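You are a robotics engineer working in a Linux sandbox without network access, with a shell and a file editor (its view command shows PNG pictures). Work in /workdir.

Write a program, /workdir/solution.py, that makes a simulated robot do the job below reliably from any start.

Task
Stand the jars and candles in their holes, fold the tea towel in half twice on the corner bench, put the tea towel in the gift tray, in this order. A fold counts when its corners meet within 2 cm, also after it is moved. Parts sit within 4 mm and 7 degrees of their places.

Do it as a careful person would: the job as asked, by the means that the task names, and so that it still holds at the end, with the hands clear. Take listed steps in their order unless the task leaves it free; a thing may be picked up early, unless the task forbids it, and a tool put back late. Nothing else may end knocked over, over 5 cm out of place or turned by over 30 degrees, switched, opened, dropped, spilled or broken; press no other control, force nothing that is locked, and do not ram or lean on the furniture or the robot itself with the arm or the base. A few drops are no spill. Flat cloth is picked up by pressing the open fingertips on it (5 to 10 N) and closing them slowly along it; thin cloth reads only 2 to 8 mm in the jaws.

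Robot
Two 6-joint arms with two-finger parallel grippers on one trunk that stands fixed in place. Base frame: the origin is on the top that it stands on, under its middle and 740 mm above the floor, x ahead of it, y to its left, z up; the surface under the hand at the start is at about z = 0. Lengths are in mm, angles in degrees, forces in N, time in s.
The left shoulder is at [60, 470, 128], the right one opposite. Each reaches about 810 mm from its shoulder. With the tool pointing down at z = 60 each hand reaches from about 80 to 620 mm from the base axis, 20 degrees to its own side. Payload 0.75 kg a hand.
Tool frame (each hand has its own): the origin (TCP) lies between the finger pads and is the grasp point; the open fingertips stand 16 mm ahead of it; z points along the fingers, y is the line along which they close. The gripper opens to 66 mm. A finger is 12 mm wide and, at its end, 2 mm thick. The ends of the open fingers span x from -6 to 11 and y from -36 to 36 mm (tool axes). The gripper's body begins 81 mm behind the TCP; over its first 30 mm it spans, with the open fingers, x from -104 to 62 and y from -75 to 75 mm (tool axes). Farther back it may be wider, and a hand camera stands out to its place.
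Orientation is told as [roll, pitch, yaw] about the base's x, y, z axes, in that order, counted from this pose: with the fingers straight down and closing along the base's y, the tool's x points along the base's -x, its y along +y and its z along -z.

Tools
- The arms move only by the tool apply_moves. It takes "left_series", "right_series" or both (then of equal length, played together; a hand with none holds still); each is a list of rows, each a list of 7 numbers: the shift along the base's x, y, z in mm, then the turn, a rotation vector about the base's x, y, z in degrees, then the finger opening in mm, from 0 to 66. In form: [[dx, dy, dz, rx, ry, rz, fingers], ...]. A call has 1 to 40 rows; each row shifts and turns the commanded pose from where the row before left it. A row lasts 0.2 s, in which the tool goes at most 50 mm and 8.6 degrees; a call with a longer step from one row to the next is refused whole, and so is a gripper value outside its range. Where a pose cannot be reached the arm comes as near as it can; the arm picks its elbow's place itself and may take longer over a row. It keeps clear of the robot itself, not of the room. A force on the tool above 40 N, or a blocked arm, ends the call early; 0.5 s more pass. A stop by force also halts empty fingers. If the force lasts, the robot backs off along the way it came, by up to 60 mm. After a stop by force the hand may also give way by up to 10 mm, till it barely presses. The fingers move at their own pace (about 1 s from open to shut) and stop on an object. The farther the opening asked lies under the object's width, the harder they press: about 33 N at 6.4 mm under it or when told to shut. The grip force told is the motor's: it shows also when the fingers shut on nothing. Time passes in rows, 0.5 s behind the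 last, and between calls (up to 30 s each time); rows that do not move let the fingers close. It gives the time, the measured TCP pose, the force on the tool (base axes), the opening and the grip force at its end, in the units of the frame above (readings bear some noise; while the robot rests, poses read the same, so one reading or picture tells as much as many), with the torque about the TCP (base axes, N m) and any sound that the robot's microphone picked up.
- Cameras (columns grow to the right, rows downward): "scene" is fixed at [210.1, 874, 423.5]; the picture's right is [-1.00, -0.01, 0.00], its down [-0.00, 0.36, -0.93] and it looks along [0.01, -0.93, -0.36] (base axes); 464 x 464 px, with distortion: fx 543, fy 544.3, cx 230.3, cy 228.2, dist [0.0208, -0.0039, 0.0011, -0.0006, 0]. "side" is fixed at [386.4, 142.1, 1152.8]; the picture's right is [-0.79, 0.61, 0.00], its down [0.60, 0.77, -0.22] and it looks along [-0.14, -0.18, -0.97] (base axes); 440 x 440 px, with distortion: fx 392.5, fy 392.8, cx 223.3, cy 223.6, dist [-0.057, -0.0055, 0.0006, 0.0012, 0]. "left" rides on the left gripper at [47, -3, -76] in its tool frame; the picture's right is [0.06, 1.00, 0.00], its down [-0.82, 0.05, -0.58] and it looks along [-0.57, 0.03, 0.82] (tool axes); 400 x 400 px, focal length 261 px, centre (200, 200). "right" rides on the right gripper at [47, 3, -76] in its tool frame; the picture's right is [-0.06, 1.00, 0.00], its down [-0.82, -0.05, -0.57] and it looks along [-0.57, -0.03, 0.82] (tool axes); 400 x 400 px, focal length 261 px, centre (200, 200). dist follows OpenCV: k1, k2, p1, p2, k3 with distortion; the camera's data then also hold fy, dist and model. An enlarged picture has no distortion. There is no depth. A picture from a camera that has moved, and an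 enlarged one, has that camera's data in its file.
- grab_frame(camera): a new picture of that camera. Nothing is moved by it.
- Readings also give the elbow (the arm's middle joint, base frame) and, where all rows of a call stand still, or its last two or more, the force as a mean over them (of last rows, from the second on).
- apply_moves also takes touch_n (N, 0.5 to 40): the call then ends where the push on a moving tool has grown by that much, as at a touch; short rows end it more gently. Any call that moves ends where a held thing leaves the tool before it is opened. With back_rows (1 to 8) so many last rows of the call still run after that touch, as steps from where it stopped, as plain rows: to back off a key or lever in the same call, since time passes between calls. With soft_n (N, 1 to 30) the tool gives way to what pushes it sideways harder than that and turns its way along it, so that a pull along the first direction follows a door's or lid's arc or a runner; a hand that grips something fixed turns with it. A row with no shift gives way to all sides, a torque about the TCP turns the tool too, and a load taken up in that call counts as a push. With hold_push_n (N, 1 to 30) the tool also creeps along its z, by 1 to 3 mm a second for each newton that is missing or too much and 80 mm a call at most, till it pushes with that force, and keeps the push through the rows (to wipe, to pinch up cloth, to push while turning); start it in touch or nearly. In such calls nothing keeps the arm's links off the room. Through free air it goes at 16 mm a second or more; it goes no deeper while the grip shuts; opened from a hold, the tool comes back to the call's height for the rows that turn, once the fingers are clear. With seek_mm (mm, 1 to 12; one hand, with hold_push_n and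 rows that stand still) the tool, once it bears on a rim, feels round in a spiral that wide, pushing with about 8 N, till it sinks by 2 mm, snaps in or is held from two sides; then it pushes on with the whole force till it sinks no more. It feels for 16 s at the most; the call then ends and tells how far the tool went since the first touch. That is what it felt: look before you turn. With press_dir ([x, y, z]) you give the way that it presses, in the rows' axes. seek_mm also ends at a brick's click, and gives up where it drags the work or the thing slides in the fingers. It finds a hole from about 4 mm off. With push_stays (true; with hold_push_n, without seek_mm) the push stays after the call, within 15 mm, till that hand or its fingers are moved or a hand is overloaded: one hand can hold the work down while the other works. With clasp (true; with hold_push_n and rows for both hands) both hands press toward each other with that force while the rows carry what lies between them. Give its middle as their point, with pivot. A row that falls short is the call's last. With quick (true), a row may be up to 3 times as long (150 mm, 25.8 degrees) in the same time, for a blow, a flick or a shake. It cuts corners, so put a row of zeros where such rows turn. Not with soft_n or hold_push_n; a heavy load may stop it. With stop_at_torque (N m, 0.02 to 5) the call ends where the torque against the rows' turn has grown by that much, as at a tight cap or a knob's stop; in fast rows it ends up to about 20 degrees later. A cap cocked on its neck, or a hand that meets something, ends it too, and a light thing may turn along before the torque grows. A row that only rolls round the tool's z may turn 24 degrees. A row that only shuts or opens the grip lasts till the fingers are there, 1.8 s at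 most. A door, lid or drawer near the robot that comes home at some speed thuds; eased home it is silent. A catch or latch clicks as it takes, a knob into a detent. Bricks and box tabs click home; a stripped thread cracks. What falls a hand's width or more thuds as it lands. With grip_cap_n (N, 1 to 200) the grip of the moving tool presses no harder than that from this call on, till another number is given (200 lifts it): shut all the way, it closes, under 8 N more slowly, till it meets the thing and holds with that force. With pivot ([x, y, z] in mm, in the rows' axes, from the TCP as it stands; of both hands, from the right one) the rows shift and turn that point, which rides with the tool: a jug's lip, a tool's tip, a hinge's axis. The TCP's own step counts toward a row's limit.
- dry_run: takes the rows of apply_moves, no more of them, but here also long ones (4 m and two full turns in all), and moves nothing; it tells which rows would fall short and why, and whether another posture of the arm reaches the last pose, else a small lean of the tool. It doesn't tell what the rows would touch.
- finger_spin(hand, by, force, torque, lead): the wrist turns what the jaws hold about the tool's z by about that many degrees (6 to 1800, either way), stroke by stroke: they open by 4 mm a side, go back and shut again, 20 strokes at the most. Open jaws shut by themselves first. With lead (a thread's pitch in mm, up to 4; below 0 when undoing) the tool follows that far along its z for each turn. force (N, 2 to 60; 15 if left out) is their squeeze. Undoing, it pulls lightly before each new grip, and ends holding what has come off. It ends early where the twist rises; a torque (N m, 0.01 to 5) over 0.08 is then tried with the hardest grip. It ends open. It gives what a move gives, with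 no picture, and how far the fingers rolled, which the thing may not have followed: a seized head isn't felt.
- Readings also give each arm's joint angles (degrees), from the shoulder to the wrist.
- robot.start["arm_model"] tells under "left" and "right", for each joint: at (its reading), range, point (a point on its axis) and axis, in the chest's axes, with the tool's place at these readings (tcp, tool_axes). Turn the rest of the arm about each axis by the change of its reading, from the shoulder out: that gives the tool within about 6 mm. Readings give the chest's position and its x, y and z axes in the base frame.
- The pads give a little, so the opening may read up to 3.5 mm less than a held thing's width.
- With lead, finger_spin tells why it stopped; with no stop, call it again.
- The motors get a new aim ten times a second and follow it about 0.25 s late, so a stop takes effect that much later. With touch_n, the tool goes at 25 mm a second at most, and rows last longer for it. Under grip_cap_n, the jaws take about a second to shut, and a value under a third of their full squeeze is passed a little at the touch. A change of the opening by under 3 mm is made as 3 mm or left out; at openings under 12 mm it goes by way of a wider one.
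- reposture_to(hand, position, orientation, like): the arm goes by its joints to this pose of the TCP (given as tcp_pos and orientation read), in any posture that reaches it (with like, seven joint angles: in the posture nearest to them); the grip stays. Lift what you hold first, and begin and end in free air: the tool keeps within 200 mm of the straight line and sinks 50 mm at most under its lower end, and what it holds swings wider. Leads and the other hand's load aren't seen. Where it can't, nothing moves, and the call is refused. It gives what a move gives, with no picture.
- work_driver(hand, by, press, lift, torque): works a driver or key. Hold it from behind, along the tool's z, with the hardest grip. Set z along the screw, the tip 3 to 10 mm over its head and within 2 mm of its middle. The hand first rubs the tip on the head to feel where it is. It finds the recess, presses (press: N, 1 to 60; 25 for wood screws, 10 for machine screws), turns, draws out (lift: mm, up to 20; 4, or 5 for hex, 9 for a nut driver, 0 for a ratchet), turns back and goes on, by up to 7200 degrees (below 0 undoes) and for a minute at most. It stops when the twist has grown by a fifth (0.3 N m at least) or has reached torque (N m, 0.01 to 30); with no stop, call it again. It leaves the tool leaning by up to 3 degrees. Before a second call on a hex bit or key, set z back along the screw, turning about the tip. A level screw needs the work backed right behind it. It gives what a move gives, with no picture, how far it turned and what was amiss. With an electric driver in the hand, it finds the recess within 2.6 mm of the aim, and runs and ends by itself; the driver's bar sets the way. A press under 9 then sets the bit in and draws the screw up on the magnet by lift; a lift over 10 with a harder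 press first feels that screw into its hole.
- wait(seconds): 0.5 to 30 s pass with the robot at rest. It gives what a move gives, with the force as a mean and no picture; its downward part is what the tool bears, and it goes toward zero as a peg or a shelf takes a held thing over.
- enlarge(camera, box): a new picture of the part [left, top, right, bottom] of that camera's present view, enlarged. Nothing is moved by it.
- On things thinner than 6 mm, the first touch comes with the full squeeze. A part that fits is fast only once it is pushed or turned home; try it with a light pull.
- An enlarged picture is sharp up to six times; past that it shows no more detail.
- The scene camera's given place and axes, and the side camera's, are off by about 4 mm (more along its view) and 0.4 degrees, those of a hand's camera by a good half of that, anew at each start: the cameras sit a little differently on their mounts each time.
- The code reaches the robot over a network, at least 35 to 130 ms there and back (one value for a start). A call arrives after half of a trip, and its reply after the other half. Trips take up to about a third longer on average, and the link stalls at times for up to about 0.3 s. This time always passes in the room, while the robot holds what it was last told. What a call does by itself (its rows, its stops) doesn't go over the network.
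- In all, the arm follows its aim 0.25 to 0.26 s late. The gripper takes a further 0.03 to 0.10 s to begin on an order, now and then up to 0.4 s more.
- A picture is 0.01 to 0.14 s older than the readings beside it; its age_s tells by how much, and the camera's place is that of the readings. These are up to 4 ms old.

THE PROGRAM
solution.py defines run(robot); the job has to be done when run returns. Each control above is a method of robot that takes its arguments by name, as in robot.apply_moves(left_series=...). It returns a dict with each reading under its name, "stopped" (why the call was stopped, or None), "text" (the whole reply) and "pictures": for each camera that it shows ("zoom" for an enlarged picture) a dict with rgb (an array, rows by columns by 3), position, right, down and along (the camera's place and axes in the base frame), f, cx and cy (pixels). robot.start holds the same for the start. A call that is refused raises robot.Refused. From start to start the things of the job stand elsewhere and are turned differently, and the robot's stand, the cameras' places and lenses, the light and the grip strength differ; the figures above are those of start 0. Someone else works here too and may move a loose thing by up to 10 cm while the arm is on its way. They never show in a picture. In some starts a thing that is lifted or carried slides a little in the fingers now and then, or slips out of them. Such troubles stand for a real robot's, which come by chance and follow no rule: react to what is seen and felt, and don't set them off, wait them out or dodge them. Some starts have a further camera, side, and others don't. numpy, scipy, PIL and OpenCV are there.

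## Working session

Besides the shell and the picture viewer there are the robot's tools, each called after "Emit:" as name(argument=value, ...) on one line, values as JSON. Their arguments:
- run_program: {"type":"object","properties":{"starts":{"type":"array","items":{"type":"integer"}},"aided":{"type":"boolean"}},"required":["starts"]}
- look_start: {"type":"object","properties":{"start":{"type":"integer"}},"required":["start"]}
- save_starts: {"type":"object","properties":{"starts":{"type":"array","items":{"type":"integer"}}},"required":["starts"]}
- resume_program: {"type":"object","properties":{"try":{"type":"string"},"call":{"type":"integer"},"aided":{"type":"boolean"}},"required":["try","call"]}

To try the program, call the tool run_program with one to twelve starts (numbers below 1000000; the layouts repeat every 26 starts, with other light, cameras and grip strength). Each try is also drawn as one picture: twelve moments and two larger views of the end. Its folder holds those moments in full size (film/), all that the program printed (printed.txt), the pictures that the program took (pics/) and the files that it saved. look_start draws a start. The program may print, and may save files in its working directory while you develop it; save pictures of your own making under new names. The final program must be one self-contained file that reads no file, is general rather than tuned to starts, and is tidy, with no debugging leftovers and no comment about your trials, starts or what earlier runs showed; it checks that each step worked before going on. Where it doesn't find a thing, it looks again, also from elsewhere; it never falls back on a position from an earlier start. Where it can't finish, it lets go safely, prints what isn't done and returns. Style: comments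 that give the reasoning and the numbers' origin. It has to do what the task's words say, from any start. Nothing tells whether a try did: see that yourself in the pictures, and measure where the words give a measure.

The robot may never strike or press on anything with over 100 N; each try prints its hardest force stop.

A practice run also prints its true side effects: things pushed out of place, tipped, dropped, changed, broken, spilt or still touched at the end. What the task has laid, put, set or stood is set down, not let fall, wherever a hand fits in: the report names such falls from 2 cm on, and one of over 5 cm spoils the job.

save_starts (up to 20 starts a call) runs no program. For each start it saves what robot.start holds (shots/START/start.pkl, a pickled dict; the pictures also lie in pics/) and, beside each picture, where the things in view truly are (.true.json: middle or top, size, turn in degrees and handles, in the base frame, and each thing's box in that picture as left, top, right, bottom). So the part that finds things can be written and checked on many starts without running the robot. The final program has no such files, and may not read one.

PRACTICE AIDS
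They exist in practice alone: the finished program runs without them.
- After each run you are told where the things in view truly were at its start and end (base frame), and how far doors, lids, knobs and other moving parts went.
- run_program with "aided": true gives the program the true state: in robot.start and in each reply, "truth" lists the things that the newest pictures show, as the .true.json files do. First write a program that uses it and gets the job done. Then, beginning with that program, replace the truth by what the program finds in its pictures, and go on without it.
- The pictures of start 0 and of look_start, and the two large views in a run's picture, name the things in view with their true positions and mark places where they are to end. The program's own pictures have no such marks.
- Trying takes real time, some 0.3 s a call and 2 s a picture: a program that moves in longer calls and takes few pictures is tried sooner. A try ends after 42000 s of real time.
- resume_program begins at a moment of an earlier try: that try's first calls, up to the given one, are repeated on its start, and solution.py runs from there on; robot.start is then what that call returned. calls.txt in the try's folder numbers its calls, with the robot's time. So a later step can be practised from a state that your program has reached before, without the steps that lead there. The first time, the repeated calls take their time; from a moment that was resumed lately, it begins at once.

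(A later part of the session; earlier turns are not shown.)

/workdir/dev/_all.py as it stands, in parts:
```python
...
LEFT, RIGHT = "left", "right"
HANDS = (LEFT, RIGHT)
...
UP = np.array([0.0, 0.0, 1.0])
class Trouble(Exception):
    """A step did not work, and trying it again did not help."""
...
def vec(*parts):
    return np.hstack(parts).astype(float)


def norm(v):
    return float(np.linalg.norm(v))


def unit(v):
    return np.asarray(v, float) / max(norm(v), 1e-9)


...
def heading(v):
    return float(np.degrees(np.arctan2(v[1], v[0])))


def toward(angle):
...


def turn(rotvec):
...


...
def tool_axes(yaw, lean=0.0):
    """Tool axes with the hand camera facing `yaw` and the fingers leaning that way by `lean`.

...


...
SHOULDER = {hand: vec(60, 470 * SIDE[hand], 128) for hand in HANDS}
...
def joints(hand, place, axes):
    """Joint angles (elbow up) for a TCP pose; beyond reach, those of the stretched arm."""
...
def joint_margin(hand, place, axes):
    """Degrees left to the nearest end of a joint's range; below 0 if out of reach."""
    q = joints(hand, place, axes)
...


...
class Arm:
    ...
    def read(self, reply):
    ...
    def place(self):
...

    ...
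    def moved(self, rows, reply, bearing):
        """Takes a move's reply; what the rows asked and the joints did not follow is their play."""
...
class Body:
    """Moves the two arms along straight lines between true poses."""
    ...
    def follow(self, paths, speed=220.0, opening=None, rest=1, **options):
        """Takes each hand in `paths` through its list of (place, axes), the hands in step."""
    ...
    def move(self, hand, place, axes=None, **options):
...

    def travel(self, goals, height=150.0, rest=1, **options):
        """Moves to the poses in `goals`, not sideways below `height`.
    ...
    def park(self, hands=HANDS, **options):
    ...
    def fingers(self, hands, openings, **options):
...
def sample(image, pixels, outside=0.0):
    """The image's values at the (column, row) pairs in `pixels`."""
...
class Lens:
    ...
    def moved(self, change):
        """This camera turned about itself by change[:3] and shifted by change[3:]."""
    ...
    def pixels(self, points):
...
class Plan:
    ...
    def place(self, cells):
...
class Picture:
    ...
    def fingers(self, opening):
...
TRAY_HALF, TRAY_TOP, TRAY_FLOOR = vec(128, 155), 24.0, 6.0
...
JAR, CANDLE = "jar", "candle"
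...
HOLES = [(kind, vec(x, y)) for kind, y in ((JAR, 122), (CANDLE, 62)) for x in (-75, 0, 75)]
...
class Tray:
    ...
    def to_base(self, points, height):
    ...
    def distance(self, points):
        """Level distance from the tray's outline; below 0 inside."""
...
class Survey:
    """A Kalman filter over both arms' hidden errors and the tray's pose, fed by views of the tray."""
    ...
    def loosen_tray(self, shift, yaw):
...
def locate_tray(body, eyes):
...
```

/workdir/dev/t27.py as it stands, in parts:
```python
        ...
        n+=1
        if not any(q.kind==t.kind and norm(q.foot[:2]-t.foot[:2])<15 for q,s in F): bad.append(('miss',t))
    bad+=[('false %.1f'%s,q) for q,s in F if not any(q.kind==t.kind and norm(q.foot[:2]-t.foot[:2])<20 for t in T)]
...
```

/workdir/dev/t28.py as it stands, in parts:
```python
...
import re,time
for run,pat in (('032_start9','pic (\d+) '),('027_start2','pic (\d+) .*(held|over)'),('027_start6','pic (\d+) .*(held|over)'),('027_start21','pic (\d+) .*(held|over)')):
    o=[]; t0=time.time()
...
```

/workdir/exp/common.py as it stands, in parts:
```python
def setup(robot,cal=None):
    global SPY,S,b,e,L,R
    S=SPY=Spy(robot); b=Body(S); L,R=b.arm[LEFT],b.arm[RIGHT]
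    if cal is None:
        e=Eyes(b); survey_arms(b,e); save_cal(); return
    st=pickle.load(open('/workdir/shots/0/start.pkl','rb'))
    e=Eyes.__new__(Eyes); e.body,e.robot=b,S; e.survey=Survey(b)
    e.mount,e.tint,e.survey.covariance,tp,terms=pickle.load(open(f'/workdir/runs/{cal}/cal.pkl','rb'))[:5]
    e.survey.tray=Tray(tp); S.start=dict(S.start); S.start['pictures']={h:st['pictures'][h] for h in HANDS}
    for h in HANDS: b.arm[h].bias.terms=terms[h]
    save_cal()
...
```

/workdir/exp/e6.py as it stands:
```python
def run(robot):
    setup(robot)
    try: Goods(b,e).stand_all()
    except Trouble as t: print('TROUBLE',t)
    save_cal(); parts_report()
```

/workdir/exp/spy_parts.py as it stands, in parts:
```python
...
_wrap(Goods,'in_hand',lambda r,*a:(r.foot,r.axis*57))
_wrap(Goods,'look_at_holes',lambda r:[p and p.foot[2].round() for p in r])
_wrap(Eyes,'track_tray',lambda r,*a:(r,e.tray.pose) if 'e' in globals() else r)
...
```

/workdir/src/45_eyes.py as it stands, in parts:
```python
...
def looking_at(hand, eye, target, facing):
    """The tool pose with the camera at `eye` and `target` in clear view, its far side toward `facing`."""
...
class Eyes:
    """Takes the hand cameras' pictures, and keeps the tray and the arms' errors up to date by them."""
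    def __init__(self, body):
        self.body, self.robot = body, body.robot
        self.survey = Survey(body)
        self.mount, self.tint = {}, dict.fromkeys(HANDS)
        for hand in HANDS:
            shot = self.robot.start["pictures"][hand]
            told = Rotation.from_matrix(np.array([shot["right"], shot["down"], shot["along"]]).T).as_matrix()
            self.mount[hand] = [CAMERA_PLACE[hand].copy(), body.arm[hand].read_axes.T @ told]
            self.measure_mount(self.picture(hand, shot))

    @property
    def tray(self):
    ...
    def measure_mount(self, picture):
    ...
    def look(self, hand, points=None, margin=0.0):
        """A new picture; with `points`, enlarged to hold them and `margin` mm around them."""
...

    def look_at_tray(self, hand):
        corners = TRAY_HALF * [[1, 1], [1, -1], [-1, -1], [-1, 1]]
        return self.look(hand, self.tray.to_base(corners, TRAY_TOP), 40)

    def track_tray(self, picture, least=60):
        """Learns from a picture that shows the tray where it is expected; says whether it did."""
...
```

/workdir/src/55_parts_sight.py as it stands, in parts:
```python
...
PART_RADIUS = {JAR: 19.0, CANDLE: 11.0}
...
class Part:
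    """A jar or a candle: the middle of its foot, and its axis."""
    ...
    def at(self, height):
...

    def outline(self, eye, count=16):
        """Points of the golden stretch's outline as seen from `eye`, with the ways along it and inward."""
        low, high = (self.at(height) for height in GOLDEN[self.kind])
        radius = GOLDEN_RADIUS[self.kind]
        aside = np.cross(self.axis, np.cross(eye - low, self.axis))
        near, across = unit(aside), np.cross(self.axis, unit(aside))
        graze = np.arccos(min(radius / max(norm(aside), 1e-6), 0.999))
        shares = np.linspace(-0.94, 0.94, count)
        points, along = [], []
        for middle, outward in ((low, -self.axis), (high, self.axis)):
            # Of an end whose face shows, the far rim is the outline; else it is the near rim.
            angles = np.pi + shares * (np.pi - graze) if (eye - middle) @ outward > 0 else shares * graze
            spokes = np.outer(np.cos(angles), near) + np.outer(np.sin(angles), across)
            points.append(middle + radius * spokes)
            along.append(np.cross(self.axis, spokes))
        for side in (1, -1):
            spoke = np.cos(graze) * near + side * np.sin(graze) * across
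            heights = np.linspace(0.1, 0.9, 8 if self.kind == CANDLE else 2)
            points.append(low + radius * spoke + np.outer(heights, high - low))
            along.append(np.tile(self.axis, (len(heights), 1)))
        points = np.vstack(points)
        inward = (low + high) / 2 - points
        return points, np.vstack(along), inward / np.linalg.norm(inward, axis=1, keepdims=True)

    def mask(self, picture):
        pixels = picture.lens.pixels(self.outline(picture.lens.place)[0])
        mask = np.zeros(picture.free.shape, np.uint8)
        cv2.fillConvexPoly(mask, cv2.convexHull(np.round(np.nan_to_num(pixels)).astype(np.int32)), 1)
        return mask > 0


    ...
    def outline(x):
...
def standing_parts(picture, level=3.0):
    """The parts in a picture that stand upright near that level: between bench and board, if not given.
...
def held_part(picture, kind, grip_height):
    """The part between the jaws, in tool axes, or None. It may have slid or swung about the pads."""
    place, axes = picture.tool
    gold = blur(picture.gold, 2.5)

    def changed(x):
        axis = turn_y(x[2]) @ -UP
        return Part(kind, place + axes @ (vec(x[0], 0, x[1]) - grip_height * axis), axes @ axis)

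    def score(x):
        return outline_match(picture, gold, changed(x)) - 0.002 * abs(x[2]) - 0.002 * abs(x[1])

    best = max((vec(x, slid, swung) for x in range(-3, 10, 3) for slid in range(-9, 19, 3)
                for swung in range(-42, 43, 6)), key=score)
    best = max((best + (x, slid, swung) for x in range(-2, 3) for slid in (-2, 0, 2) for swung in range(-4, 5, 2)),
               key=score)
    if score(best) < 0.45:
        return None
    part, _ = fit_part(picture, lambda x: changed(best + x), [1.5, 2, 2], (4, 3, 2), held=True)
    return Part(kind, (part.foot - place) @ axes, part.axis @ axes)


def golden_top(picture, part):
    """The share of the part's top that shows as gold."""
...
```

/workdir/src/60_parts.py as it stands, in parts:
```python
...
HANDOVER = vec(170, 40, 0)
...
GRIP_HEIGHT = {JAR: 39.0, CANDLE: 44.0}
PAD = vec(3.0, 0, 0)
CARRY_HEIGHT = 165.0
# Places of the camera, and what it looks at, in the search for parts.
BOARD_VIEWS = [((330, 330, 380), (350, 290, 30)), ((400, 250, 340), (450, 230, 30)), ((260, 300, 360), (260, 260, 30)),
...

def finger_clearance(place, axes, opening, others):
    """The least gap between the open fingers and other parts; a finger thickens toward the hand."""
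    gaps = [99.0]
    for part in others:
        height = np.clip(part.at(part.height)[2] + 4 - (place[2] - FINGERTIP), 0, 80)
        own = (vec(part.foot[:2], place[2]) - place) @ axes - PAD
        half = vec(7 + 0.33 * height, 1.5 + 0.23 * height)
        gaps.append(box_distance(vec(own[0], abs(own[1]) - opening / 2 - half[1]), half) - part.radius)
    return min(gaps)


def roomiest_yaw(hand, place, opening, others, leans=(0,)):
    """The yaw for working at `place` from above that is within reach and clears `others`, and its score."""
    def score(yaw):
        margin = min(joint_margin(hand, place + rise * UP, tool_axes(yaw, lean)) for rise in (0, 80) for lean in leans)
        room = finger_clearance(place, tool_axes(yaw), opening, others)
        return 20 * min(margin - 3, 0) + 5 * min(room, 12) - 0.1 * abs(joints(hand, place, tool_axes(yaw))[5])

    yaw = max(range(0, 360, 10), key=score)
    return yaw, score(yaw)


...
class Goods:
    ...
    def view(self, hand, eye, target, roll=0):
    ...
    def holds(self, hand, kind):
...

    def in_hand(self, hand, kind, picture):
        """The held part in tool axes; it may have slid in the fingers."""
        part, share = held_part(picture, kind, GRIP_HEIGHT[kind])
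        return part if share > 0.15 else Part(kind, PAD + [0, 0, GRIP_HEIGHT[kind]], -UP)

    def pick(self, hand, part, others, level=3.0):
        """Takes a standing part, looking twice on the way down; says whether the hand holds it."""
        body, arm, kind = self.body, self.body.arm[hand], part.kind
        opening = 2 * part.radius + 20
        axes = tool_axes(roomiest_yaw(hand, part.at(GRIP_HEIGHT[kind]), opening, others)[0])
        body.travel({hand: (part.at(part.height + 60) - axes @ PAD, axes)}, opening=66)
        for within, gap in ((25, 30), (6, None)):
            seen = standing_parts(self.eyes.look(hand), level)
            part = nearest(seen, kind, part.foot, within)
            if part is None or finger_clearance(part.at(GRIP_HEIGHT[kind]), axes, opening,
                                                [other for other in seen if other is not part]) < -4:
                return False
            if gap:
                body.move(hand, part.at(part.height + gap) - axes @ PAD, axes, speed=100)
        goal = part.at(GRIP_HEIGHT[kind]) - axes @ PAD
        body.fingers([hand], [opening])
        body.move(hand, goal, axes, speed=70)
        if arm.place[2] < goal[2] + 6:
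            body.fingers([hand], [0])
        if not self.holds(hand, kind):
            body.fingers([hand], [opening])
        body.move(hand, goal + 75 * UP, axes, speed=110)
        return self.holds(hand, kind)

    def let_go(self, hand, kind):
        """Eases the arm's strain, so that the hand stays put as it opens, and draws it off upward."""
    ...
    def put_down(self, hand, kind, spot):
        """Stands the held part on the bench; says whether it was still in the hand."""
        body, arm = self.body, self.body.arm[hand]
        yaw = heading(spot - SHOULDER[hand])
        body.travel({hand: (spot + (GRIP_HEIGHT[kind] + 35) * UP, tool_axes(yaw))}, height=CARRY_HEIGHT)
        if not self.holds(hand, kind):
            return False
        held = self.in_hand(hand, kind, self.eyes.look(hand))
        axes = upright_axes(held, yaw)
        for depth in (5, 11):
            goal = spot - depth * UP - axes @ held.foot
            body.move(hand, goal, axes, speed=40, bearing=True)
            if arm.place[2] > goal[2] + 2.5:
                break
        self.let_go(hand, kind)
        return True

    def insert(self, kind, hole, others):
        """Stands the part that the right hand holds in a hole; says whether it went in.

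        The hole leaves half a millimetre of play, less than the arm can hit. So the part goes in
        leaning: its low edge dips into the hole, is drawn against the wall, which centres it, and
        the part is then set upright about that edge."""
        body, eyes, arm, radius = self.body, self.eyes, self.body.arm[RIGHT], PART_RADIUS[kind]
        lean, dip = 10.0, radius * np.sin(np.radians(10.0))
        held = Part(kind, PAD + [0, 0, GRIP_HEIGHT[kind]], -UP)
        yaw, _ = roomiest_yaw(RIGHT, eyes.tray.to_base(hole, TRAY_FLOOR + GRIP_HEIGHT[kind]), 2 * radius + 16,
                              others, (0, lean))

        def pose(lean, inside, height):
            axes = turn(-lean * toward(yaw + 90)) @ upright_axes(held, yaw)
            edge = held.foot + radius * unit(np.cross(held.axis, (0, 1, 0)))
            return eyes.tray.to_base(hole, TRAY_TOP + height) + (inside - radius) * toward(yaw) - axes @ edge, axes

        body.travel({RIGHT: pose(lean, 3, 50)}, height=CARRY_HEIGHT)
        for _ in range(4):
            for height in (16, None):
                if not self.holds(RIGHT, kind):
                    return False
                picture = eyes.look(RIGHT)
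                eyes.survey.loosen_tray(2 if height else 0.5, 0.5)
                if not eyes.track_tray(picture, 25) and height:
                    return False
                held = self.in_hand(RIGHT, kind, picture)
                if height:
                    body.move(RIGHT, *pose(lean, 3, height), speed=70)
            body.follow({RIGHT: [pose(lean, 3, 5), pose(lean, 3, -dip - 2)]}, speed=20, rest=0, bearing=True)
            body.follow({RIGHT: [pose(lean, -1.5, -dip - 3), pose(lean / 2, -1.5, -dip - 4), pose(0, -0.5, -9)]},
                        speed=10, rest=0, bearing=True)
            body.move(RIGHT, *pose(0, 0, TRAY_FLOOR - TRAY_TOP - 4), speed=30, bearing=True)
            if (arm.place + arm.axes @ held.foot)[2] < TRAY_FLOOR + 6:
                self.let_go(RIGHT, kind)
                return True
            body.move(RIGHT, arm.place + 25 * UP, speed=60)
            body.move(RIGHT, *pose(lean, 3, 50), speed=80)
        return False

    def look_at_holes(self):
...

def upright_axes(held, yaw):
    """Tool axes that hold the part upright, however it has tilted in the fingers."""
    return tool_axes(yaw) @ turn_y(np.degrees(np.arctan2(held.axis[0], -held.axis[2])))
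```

```bash
cd /workdir; python3 - <<'E'
p='src/55_parts_sight.py'; s=open(p).read()
s=s.replace('''    def outline(self, eye, count=16):
        """Points of the golden stretch's outline as seen from `eye`, with the ways along it and inward."""''','''    def outline(self, eye, count=16, whole=False):
        """Points of the golden stretch's outline as seen from `eye`, with the ways along it and inward.

        Seen from above, a lid's skirt mirrors the bench and may not show as gold: it is left out."""''')
s=s.replace('''        for middle, outward in ((low, -self.axis), (high, self.axis)):
''','''        ends = [(low, -self.axis), (high, self.axis)]
        if self.kind == JAR and not whole and unit(eye - high) @ self.axis > 0.6:
            ends, shares = ends[1:], np.linspace(-0.97, 0.97, 2 * count)
        for middle, outward in ends:
''')
s=s.replace("np.linspace(0.1, 0.9, 8 if self.kind == CANDLE else 2)","np.linspace(0.9, 0.1, count // 2 if self.kind == CANDLE else 1)")
s=s.replace("self.outline(picture.lens.place)[0])\n        mask","self.outline(picture.lens.place, whole=True)[0])\n        mask")
s=s.replace('''    best = max((vec(x, slid, swung) for x in range(-3, 10, 3) for slid in range(-9, 19, 3)
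                for swung in range(-42, 43, 6)), key=score)
    best = max((best + (x, slid, swung) for x in range(-2, 3) for slid in (-2, 0, 2) for swung in range(-4, 5, 2)),
               key=score)''','''    # A lid alone tells too little of the jar's lean, so a jar is taken to hang straight.
    swings = kind == CANDLE
    best = max((vec(x, slid, swung) for x in range(-3, 10, 3) for slid in range(-9, 19, 3)
                for swung in (range(-42, 43, 6) if swings else [0])), key=score)
    best = max((best + (x, slid, swung) for x in range(-2, 3) for slid in (-2, 0, 2)
                for swung in (range(-4, 5, 2) if swings else [0])), key=score)''')
s=s.replace("[1.5, 2, 2], (4, 3, 2), held=True)","[1.5, 2, 2 if swings else 0.2], (4, 3, 2), held=True)")
open(p,'w').write(s)

p='src/60_parts.py'; s=open(p).read()
i=s.index('    def in_hand'); j=s.index('    def pick')
s=s[:i]+'''    def in_hand(self, kind, picture):
        """The held part in tool axes; as it was gripped, if the picture does not tell."""
        return held_part(picture, kind, GRIP_HEIGHT[kind]) or Part(kind, PAD + GRIP_HEIGHT[kind] * UP, -UP)

'''+s[j:]
s=s.replace("self.in_hand(hand, kind, self.eyes.look(hand))","self.in_hand(kind, self.eyes.look(hand))")
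s=s.replace('''        for depth in (5, 11):
            goal = spot - depth * UP - axes @ held.foot
            body.move(hand, goal, axes, speed=40, bearing=True)
            if arm.place[2] > goal[2] + 2.5:
                break''','''        for depth in (1, 5, 9):
            goal = spot - depth * UP - axes @ held.foot
            body.move(hand, goal, axes, speed=40, bearing=True)
            if arm.place[2] > goal[2] + 2 and arm.force[2] > 6:
                break''')
s=s.replace("def roomiest_yaw(hand, place, opening, others, leans=(0,)):","def roomiest_yaw(hand, place, opening, others):")
s=s.replace("margin = min(joint_margin(hand, place + rise * UP, tool_axes(yaw, lean)) for rise in (0, 80) for lean in leans)","margin = min(joint_margin(hand, place + rise * UP, tool_axes(yaw)) for rise in (0, 80))")
i=s.index('    def insert'); j=s.index('def upright_axes')
s=s[:i]+'''    def insert(self, kind, hole, others):
        """Stands the part that the right hand holds in a hole; says whether it went in.

        The hole leaves half a millimetre of play, less than the arm can hit. So the part goes in
        tilted: its low edge dips into the hole and is drawn against the wall, which centres it,
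        and the part is then set upright about that edge. It tilts toward a finger, as the jaws
        hold it stiffly that way."""
        body, eyes, arm, radius = self.body, self.eyes, self.body.arm[RIGHT], PART_RADIUS[kind]
        tilt, dip = 14.0, radius * np.sin(np.radians(14.0))
        held = Part(kind, PAD + GRIP_HEIGHT[kind] * UP, -UP)

        def pose(tilt, inside, height):
            upright, low = upright_axes(held, yaw), toward(yaw + side)
            axes = turn(tilt * np.cross(UP, low)) @ upright
            edge = eyes.tray.to_base(hole, TRAY_TOP + height) + (radius - inside) * low
            return edge - axes @ (held.foot + radius * low @ upright), axes

        def depth():
            return TRAY_TOP - (arm.place + arm.axes @ held.foot)[2]

        ways = []
        for yaw in range(0, 360, 10):
            for side in (90, -90):
                poses = pose(tilt, 4, 50), pose(tilt, 4, 0), pose(0, 0, TRAY_FLOOR - TRAY_TOP)
                margin = min(joint_margin(RIGHT, *at) for at in poses)
                room = min(finger_clearance(*at, 2 * radius + 16, others) for at in poses[1:])
                ways.append((20 * min(margin - 3, 0) + 5 * min(room, 15) - 0.1 * abs(joints(RIGHT, *poses[2])[5]),
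                             yaw, side))
        _, yaw, side = max(ways)
        body.travel({RIGHT: pose(tilt, 4, 50)}, height=CARRY_HEIGHT)
        for _ in range(4):
            for height in (14, None):
                if not self.holds(RIGHT, kind):
                    return False
                picture = eyes.look(RIGHT)
                eyes.survey.loosen_tray(2 if height else 0.5, 0.5)
                if not eyes.track_tray(picture, 25) and height:
                    return False
                held = self.in_hand(kind, picture)
                if height:
                    body.move(RIGHT, *pose(tilt, 4, height), speed=70)
            body.follow({RIGHT: [pose(tilt, 4, 5), pose(tilt, 4, -dip)]}, speed=25, bearing=True)
            body.follow({RIGHT: [pose(tilt, -2, -dip - 0.5), pose(tilt / 2, -2, -dip - 1), pose(0, -1, -dip - 3)]},
                        speed=12, bearing=True)
            if depth() > 1.5 or arm.force[2] < 8:
                body.move(RIGHT, *pose(0, 0, TRAY_FLOOR - TRAY_TOP - 2), speed=20, bearing=True, touch_n=8)
            if depth() > 10 and self.holds(RIGHT, kind):
                now = held_part(eyes.look(RIGHT), kind, GRIP_HEIGHT[kind])
                # The part's top tells whether it went down with the hand, or gave way in the fingers.
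                if now and norm(now.at(now.height) - held.at(held.height)) < 6:
                    self.let_go(RIGHT, kind)
                    return True
            body.move(RIGHT, arm.place + 25 * UP, speed=60)
            body.move(RIGHT, *pose(tilt, 4, 50), speed=80)
        return False

    def look_at_holes(self):
        """The parts that stand in holes, and the empty holes; finds the tray anew if it has been moved."""
        eyes = self.eyes
        for _ in range(3):
            middle = eyes.tray.to_base(vec(0, 90), TRAY_TOP)
            eye = middle - 30 * toward(heading(middle - SHOULDER[RIGHT])) + 290 * UP
            rows = [eyes.tray.to_base(at, 70) for _, at in HOLES]
            poses = [looking_at(RIGHT, eye, middle, facing) for facing in range(0, 360, 10)]
            pose = max(poses, key=lambda pose: 20 * min(joint_margin(RIGHT, *pose) - 3, 0)
                       + min(eyes.room_in_view(RIGHT, pose, rows), 40) - 0.1 * abs(joints(RIGHT, *pose)[5]))
            self.body.travel({RIGHT: pose}, opening=66)
            picture = eyes.look(RIGHT)
            eyes.survey.loosen_tray(4, 1.5)
            if eyes.track_tray(picture):
                parts = [Part(kind, eyes.tray.to_base(at, TRAY_FLOOR)) for kind, at in HOLES]
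                filled = [golden_top(picture, part) > 0.6 for part in parts]
                return ([part for part, full in zip(parts, filled) if full],
                        [hole for hole, full in zip(HOLES, filled) if not full])
            locate_tray(self.body, eyes)
        raise Trouble("the tray's holes are not to be seen")

    def find(self, kinds, views):
        """A part of one of these kinds that is not in a hole, and the parts around it."""
        for roll in (0, 70):
            for hand, eye, target in views:
                seen = standing_parts(self.view(hand, eye, target, roll))
                choices = [(part, [other for other in seen if other is not part]) for part in seen
                           if part.kind in kinds and self.eyes.tray.distance(part.foot) > 0]
                if choices:
                    return max(choices, key=lambda choice: roomiest_yaw(
                        hand, choice[0].at(GRIP_HEIGHT[choice[0].kind]), 2 * choice[0].radius + 20, choice[1])[1])
                if hand == RIGHT or target[1] < 150:
                    self.body.park([hand])
        raise Trouble("no further jar or candle is to be seen")

    def bring(self, part, others, hole, seated):
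        """Takes a part from where it stands into a hole; says whether that worked."""
        if part.foot[1] > 90:
            self.body.park([RIGHT])
            brought = self.pick(LEFT, part, others) and self.put_down(LEFT, part.kind, HANDOVER)
            if not brought:
                return False
            part, others = Part(part.kind, HANDOVER), []
        self.body.park([LEFT], opening=66)
        if not self.pick(RIGHT, part, others):
            return False
        if self.insert(part.kind, hole, seated):
            return True
        if self.holds(RIGHT, part.kind):
            self.put_down(RIGHT, part.kind, HANDOVER)
        return False

    def stand_all(self):
        tidy = True
        for _ in range(16):
            seated, empty = self.look_at_holes()
            if not empty:
                return
            # After a mishap a part may stand anywhere on the way, and must not be left in the way.
            part, others = self.find({kind for kind, _ in empty},
                                     BOARD_VIEWS + STRAY_VIEWS if tidy else STRAY_VIEWS + BOARD_VIEWS)
            tidy = self.bring(part, others, next(at for kind, at in empty if kind == part.kind), seated)
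        raise Trouble("not all jars and candles stand in their holes")


'''+s[j:]
i=s.index('# Places of the camera, and what it looks'); j=s.index('def finger_clearance')
s=s[:i]+'''# The hand, its camera's place and what it looks at, in the search for parts.
BOARD_VIEWS = [(LEFT, (330, 330, 380), (350, 290, 30)), (LEFT, (400, 250, 340), (450, 230, 30)),
               (LEFT, (260, 300, 360), (260, 260, 30)), (LEFT, (340, 400, 360), (380, 400, 30))]
STRAY_VIEWS = [(LEFT, (200, 130, 360), (190, 30, 30)), (LEFT, (320, 170, 360), (380, 70, 30)),
               (RIGHT, (220, -230, 360), (220, -160, 30)), (RIGHT, (370, -250, 340), (430, -150, 30)),
               (RIGHT, (330, -450, 360), (370, -480, 30))]


'''+s[j:]
open(p,'w').write(s)

p='src/45_eyes.py'; s=open(p).read()
s=s.replace('''    def look_at_tray(self, hand):''','''    def room_in_view(self, hand, pose, points):
        """How many pixels the worst of `points` would lie clear of the open fingers and the picture's rim."""
        lens = self.lens(hand, pose, self.robot.start["pictures"][hand])
        return sample(self.room[hand], lens.pixels(np.array(points)), -300.0).min()

    def look_at_tray(self, hand):''')
s=s.replace('''        self.mount, self.tint = {}, dict.fromkeys(HANDS)
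''','''        self.mount, self.room, self.tint = {}, {}, dict.fromkeys(HANDS)
''')
s=s.replace('''            self.measure_mount(self.picture(hand, shot))
''','''            picture = self.picture(hand, shot)
            self.measure_mount(picture)
            clear = np.pad(~picture.fingers(66), 1)
            self.room[hand] = (ndimage.distance_transform_edt(clear) - ndimage.distance_transform_edt(~clear))[1:-1, 1:-1]
''')
open(p,'w').write(s)
p='exp/common.py'; s=open(p).read()
s=s.replace("    e=Eyes.__new__(Eyes); e.body,e.robot=b,S; e.survey=Survey(b)\n","    e=Eyes.__new__(Eyes); e.body,e.robot=b,S; e.survey=Survey(b); _f=type('F',(),{'start':st}); e.room=Eyes(Body(_f)).room\n")
open(p,'w').write(s)
p='exp/spy_parts.py'; s=open(p).read()
s=s.replace("[p and p.foot[2].round() for p in r]","len(r[0])")
open(p,'w').write(s)
E
cd dev; sed -i 's/(held|over)/ (held|over)/g; s/pic (\\d+) /pic ([0-9]+) /g' t28.py; python3 t28.py 2>&1 | tail -3; sed -i 's/for q,s in F/for q,s in zip(F,[1]*9)/g' t27.py; python3 t27.py 027_start2 027_start6 027_start21; cd ..; python3 dev/build.py exp/common.py exp/spy_parts.py exp/e6.py
```

```text
027_start2 lc-0/-1 rc-1/-0 rc-0/0 rc-2/0 lj-1/1 rj-3/1 rj-0/-2 rj-0/-1 lc-1/0 rc2/2 rc2/-0 rc4/-1 lj-1/2 rj-2/-0 rj-2/0 rj-2/0 lc-0/0 rc-1/-1 rc1/-1 rc2/0 lj-2/1 rj-1/1 rj-1/-1 rj-0/1 0.2
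027_start6 lc4/0 rc-3/-1 rc-1/-1 rc1/0 lj0/1 rj-3/-0 rj-0/0 rj0/-1 lc3/-1 rc-1/-0 rc2/-1 rc1/-1 lj-0/2 rj-3/-1 rj0/0 rj0/0 lc3/1 rc-2/0 rc1/-0 rc1/0 lj0/2 rj-4/0 rj0/0 rj1/-1 0.2
027_start21 lc1/1 rc4/1 rc3/0 rc2/0 lj-0/1 rj2/-0 rj0/0 rj-1/0 lc-1/-0 rc6/-1 rc2/-0 rc3/2 lj-0/1 rj4/0 rj-1/-1 rj-1/-5 lc-1/1 rc8/1 rc4/1 rc3/1 lj-1/-0 rj4/0 rj-2/-1 rj-1/-1 0.2
144 12
```

Emit:
run_program(starts=[2,6,21,18], aided=true)

```text
start 2: the program ran to its end; ended at 483 s after 323 calls; force stops 0; side effects: none; picture: runs/033_start2/film.png
truly, at the start (base frame, mm): gift tray middle [317.0, -305.0, 12.0], turned -74.0 degrees; jam jar middle [256.0, 394.0, 33.0], turned -90.0 degrees; jam jar middle [330.0, 394.0, 33.0], turned -90.0 degrees; jam jar middle [404.0, 394.0, 33.0], turned -90.0 degrees; beeswax candle middle [256.0, 326.0, 41.0], turned -90.0 degrees; beeswax candle middle [352.0, 326.0, 41.0], turned -94.0 degrees; beeswax candle middle [404.0, 326.0, 41.0], turned -90.0 degrees; tea towel middle [339.0, 25.0, 21.0], its own corners [[338.0, 142.0, 2.0], [279.0, 7.0, 2.0], [370.0, -80.0, 1.0], [404.0, 107.0, 1.0]], 23% lying open; corner bench top [300.0, 28.0, 0.0], turned -90.0 degrees; gift tray top [262.0, -320.0, 6.0], turned -74.0 degrees; plywood goods board middle [330.0, 362.0, 5.0], turned -90.0 degrees
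truly, at the end (base frame, mm): gift tray middle [317.0, -304.0, 12.0], turned -75.0 degrees; jam jar middle [454.0, -344.0, 33.0], turned 125.0 degrees; jam jar middle [415.0, -200.0, 33.0], turned 165.0 degrees; jam jar middle [434.0, -272.0, 33.0], turned 148.0 degrees; beeswax candle middle [357.0, -215.0, 41.0], turned -161.0 degrees; beeswax candle middle [376.0, -288.0, 41.0], turned 170.0 degrees; beeswax candle middle [396.0, -360.0, 41.0], turned -178.0 degrees; tea towel middle [339.0, 25.0, 21.0], its own corners [[338.0, 142.0, 2.0], [279.0, 7.0, 2.0], [370.0, -80.0, 1.0], [404.0, 107.0, 1.0]], 23% lying open; corner bench top [300.0, 28.0, 0.0], turned -90.0 degrees; gift tray top [262.0, -319.0, 6.0], turned -75.0 degrees; plywood goods board middle [330.0, 362.0, 5.0], turned -90.0 degrees; green t-shirt middle [379.0, 560.0, 35.0], its own corners (two of the hem, then the upper outer ends) [[281.0, 538.0, 2.0], [371.0, 525.0, 1.0], [450.0, 489.0, 1.0], [344.0, 658.0, 1.0]], the middle of its top edge [476.0, 599.0, 8.0], 22% lying open
fails ["pick (False, 'left', 'jar') calls 109", "pick (False, 'right', 'jar') calls 27", 'track_tray (False, array([ 314.1, -30'] inserts [11, 11, 11, 11, 19, 11] texts ['   TEXT ["stopped in row 5 (right hand): the force on the tool changed by as much as was a', '   TEXT ["stopped in row 5 (right hand): the force on the tool changed by as much as was a', "   TEXT ['stopped in row 5 (left hand): the held thing left the tool; the commanded pose i", '   TEXT ["stopped in row 5 (right hand): the force on the tool changed by as much as was a']

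start 6: the program ran to its end; ended at 389 s after 271 calls; force stops 0; side effects: none; picture: runs/033_start6/film.png
truly, at the start (base frame, mm): gift tray middle [379.0, -396.0, 12.0], turned -59.0 degrees; jam jar middle [305.0, 254.0, 33.0], turned 93.0 degrees; jam jar middle [442.0, 213.0, 33.0], turned 79.0 degrees; jam jar middle [467.0, 306.0, 33.0], turned -73.0 degrees; beeswax candle middle [336.0, 207.0, 41.0], turned -10.0 degrees; beeswax candle middle [387.0, 246.0, 41.0], turned 18.0 degrees; beeswax candle middle [513.0, 203.0, 35.0], turned -1.0 degrees; tea towel middle [399.0, -33.0, 23.0], its own corners [[426.0, 79.0, 2.0], [348.0, -48.0, 1.0], [391.0, -160.0, 1.0], [483.0, 32.0, 1.0]], 22% lying open; corner bench top [350.0, -72.0, 0.0], turned -90.0 degrees; gift tray top [331.0, -425.0, 6.0], turned -59.0 degrees; plywood goods board middle [380.0, 262.0, 5.0], turned -90.0 degrees; green t-shirt middle [429.0, 460.0, 35.0], its own corners (two of the hem, then the upper outer ends) [[331.0, 438.0, 2.0], [421.0, 425.0, 1.0], [500.0, 389.0, 1.0], [394.0, 558.0, 1.0]], the middle of its top edge [526.0, 499.0, 8.0], 22% lying open
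truly, at the end (base frame, mm): gift tray middle [381.0, -394.0, 12.0], turned -58.0 degrees; jam jar middle [446.0, -265.0, 33.0], turned 9.0 degrees; jam jar middle [524.0, -394.0, 33.0], turned -66.0 degrees; jam jar middle [485.0, -330.0, 33.0], turned 133.0 degrees; beeswax candle middle [434.0, -361.0, 41.0], turned -136.0 degrees; beeswax candle middle [473.0, -426.0, 41.0], turned -99.0 degrees; beeswax candle middle [395.0, -297.0, 41.0], turned -98.0 degrees; tea towel middle [399.0, -33.0, 23.0], its own corners [[426.0, 79.0, 2.0], [348.0, -48.0, 1.0], [391.0, -160.0, 1.0], [483.0, 32.0, 1.0]], 22% lying open; corner bench top [350.0, -72.0, 0.0], turned -90.0 degrees; gift tray top [332.0, -423.0, 6.0], turned -58.0 degrees; plywood goods board middle [380.0, 262.0, 5.0], turned -90.0 degrees; green t-shirt middle [429.0, 460.0, 35.0], its own corners (two of the hem, then the upper outer ends) [[331.0, 438.0, 2.0], [421.0, 425.0, 1.0], [500.0, 389.0, 1.0], [394.0, 558.0, 1.0]], the middle of its top edge [526.0, 499.0, 8.0], 22% lying open
fails [] inserts [11, 19, 11, 11, 11, 11] texts ['   TEXT ["stopped in row 5 (right hand): the force on the tool changed by as much as was a', '   TEXT ["stopped in row 4 (right hand): the force on the tool changed by as much as was a', '   TEXT ["stopped in row 5 (right hand): the force on the tool changed by as much as was a', '   TEXT ["stopped in row 5 (right hand): the force on the tool changed by as much as was a']

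start 21: the program ran to its end; ended at 386 s after 268 calls; force stops 0; side effects: none; picture: runs/033_start21/film.png
truly, at the start (base frame, mm): gift tray middle [326.0, -363.0, 12.0], turned 108.0 degrees; jam jar middle [289.0, 301.0, 33.0], turned 97.0 degrees; jam jar middle [381.0, 309.0, 33.0], turned -88.0 degrees; jam jar middle [440.0, 326.0, 33.0], turned -110.0 degrees; beeswax candle middle [320.0, 254.0, 41.0], turned -118.0 degrees; beeswax candle middle [384.0, 241.0, 41.0], turned -88.0 degrees; beeswax candle middle [434.0, 222.0, 41.0], turned -12.0 degrees; tea towel middle [475.0, -61.0, 21.0], its own corners [[501.0, 56.0, 2.0], [413.0, -67.0, 1.0], [435.0, -168.0, 1.0], [551.0, -5.0, 1.0]], 24% lying open; corner bench top [350.0, -72.0, 0.0], turned -90.0 degrees; gift tray top [380.0, -346.0, 6.0], turned 108.0 degrees; plywood goods board middle [383.0, 277.0, 5.0], turned -88.0 degrees; green t-shirt middle [428.0, 460.0, 35.0], its own corners (two of the hem, then the upper outer ends) [[331.0, 439.0, 2.0], [421.0, 425.0, 1.0], [500.0, 389.0, 1.0], [394.0, 558.0, 1.0]], the middle of its top edge [526.0, 499.0, 8.0], 22% lying open
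truly, at the end (base frame, mm): gift tray middle [327.0, -360.0, 12.0], turned 107.0 degrees; jam jar middle [233.0, -468.0, 33.0], turned 23.0 degrees; jam jar middle [188.0, -325.0, 33.0], turned -127.0 degrees; jam jar middle [210.0, -397.0, 33.0], turned 83.0 degrees; beeswax candle middle [290.0, -450.0, 41.0], turned 130.0 degrees; beeswax candle middle [245.0, -308.0, 41.0], turned -162.0 degrees; beeswax candle middle [268.0, -379.0, 41.0], turned -120.0 degrees; tea towel middle [475.0, -61.0, 21.0], its own corners [[501.0, 56.0, 2.0], [413.0, -67.0, 1.0], [435.0, -168.0, 1.0], [551.0, -5.0, 1.0]], 24% lying open; corner bench top [350.0, -72.0, 0.0], turned -90.0 degrees; gift tray top [381.0, -343.0, 6.0], turned 107.0 degrees; plywood goods board middle [382.0, 277.0, 5.0], turned -88.0 degrees; green t-shirt middle [428.0, 460.0, 35.0], its own corners (two of the hem, then the upper outer ends) [[331.0, 439.0, 2.0], [421.0, 425.0, 1.0], [500.0, 389.0, 1.0], [394.0, 558.0, 1.0]], the middle of its top edge [526.0, 499.0, 8.0], 22% lying open
fails ['track_tray (False, array([ 323.9, -36'] inserts [11, 11, 11, 11, 11, 11] texts ['   TEXT ["stopped in row 4 (right hand): the force on the tool changed by as much as was a', '   TEXT ["stopped in row 5 (right hand): the force on the tool changed by as much as was a', '   TEXT ["stopped in row 4 (right hand): the force on the tool changed by as much as was a', '   TEXT ["stopped in row 5 (right hand): the force on the tool changed by as much as was a']

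start 18: the program ran to its end; ended at 480 s after 329 calls; force stops 0; side effects: none; picture: runs/033_start18/film.png
truly, at the start (base frame, mm): gift tray middle [330.0, -461.0, 12.0], turned 14.0 degrees; jam jar middle [322.0, 199.0, 33.0], turned 69.0 degrees; jam jar middle [379.0, 250.0, 33.0], turned -86.0 degrees; jam jar middle [453.0, 255.0, 33.0], turned -86.0 degrees; beeswax candle middle [432.0, 181.0, 41.0], turned 150.0 degrees; beeswax candle middle [302.0, 261.0, 41.0], turned 177.0 degrees; beeswax candle middle [513.0, 250.0, 35.0], turned 13.0 degrees; tea towel middle [423.0, -45.0, 21.0], its own corners [[437.0, 71.0, 2.0], [368.0, -59.0, 1.0], [444.0, -160.0, 1.0], [454.0, 29.0, 1.0]], 24% lying open; corner bench top [350.0, -72.0, 0.0], turned -90.0 degrees; gift tray top [343.0, -516.0, 6.0], turned 14.0 degrees; plywood goods board middle [382.0, 218.0, 5.0], turned -86.0 degrees; green t-shirt middle [428.0, 460.0, 35.0], its own corners (two of the hem, then the upper outer ends) [[331.0, 439.0, 2.0], [421.0, 425.0, 1.0], [500.0, 389.0, 1.0], [394.0, 558.0, 1.0]], the middle of its top edge [526.0, 499.0, 8.0], 22% lying open
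truly, at the end (base frame, mm): gift tray middle [332.0, -462.0, 12.0], turned 13.0 degrees; jam jar middle [304.0, -343.0, 33.0], turned -77.0 degrees; jam jar middle [231.0, -360.0, 33.0], turned -145.0 degrees; jam jar middle [227.0, 26.0, 18.0], turned -105.0 degrees; beeswax candle middle [319.0, -401.0, 41.0], turned 56.0 degrees; beeswax candle middle [245.0, -419.0, 41.0], turned 85.0 degrees; beeswax candle middle [391.0, -384.0, 41.0], turned -96.0 degrees; tea towel middle [423.0, -45.0, 21.0], its own corners [[437.0, 71.0, 2.0], [368.0, -59.0, 1.0], [444.0, -160.0, 1.0], [454.0, 29.0, 1.0]], 24% lying open; corner bench top [350.0, -72.0, 0.0], turned -90.0 degrees; gift tray top [346.0, -517.0, 6.0], turned 13.0 degrees; green t-shirt middle [428.0, 460.0, 35.0], its own corners (two of the hem, then the upper outer ends) [[331.0, 439.0, 2.0], [421.0, 425.0, 1.0], [500.0, 389.0, 1.0], [394.0, 558.0, 1.0]], the middle of its top edge [526.0, 499.0, 8.0], 22% lying open; plywood goods board middle [381.0, 218.0, 5.0], turned -86.0 degrees
TROUBLE no further jar or candle is to be seen
fails ["pick (False, 'right', 'jar') calls 85", 'track_tray (False, array([ 332.8, -45', "insert (False, 'jar') calls 164 166", 'track_tray (False, array([ 333.6, -45'] inserts [11, 11, 2, 11, 11, 11] texts ['   TEXT ["stopped in row 5 (right hand): the force on the tool changed by as much as was a', "   TEXT ['stopped in row 5 (right hand): the held thing left the tool; the commanded pose ", '   TEXT ["stopped in row 5 (right hand): the force on the tool changed by as much as was a', '   TEXT ["stopped in row 5 (right hand): the force on the tool changed by as much as was a']
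```

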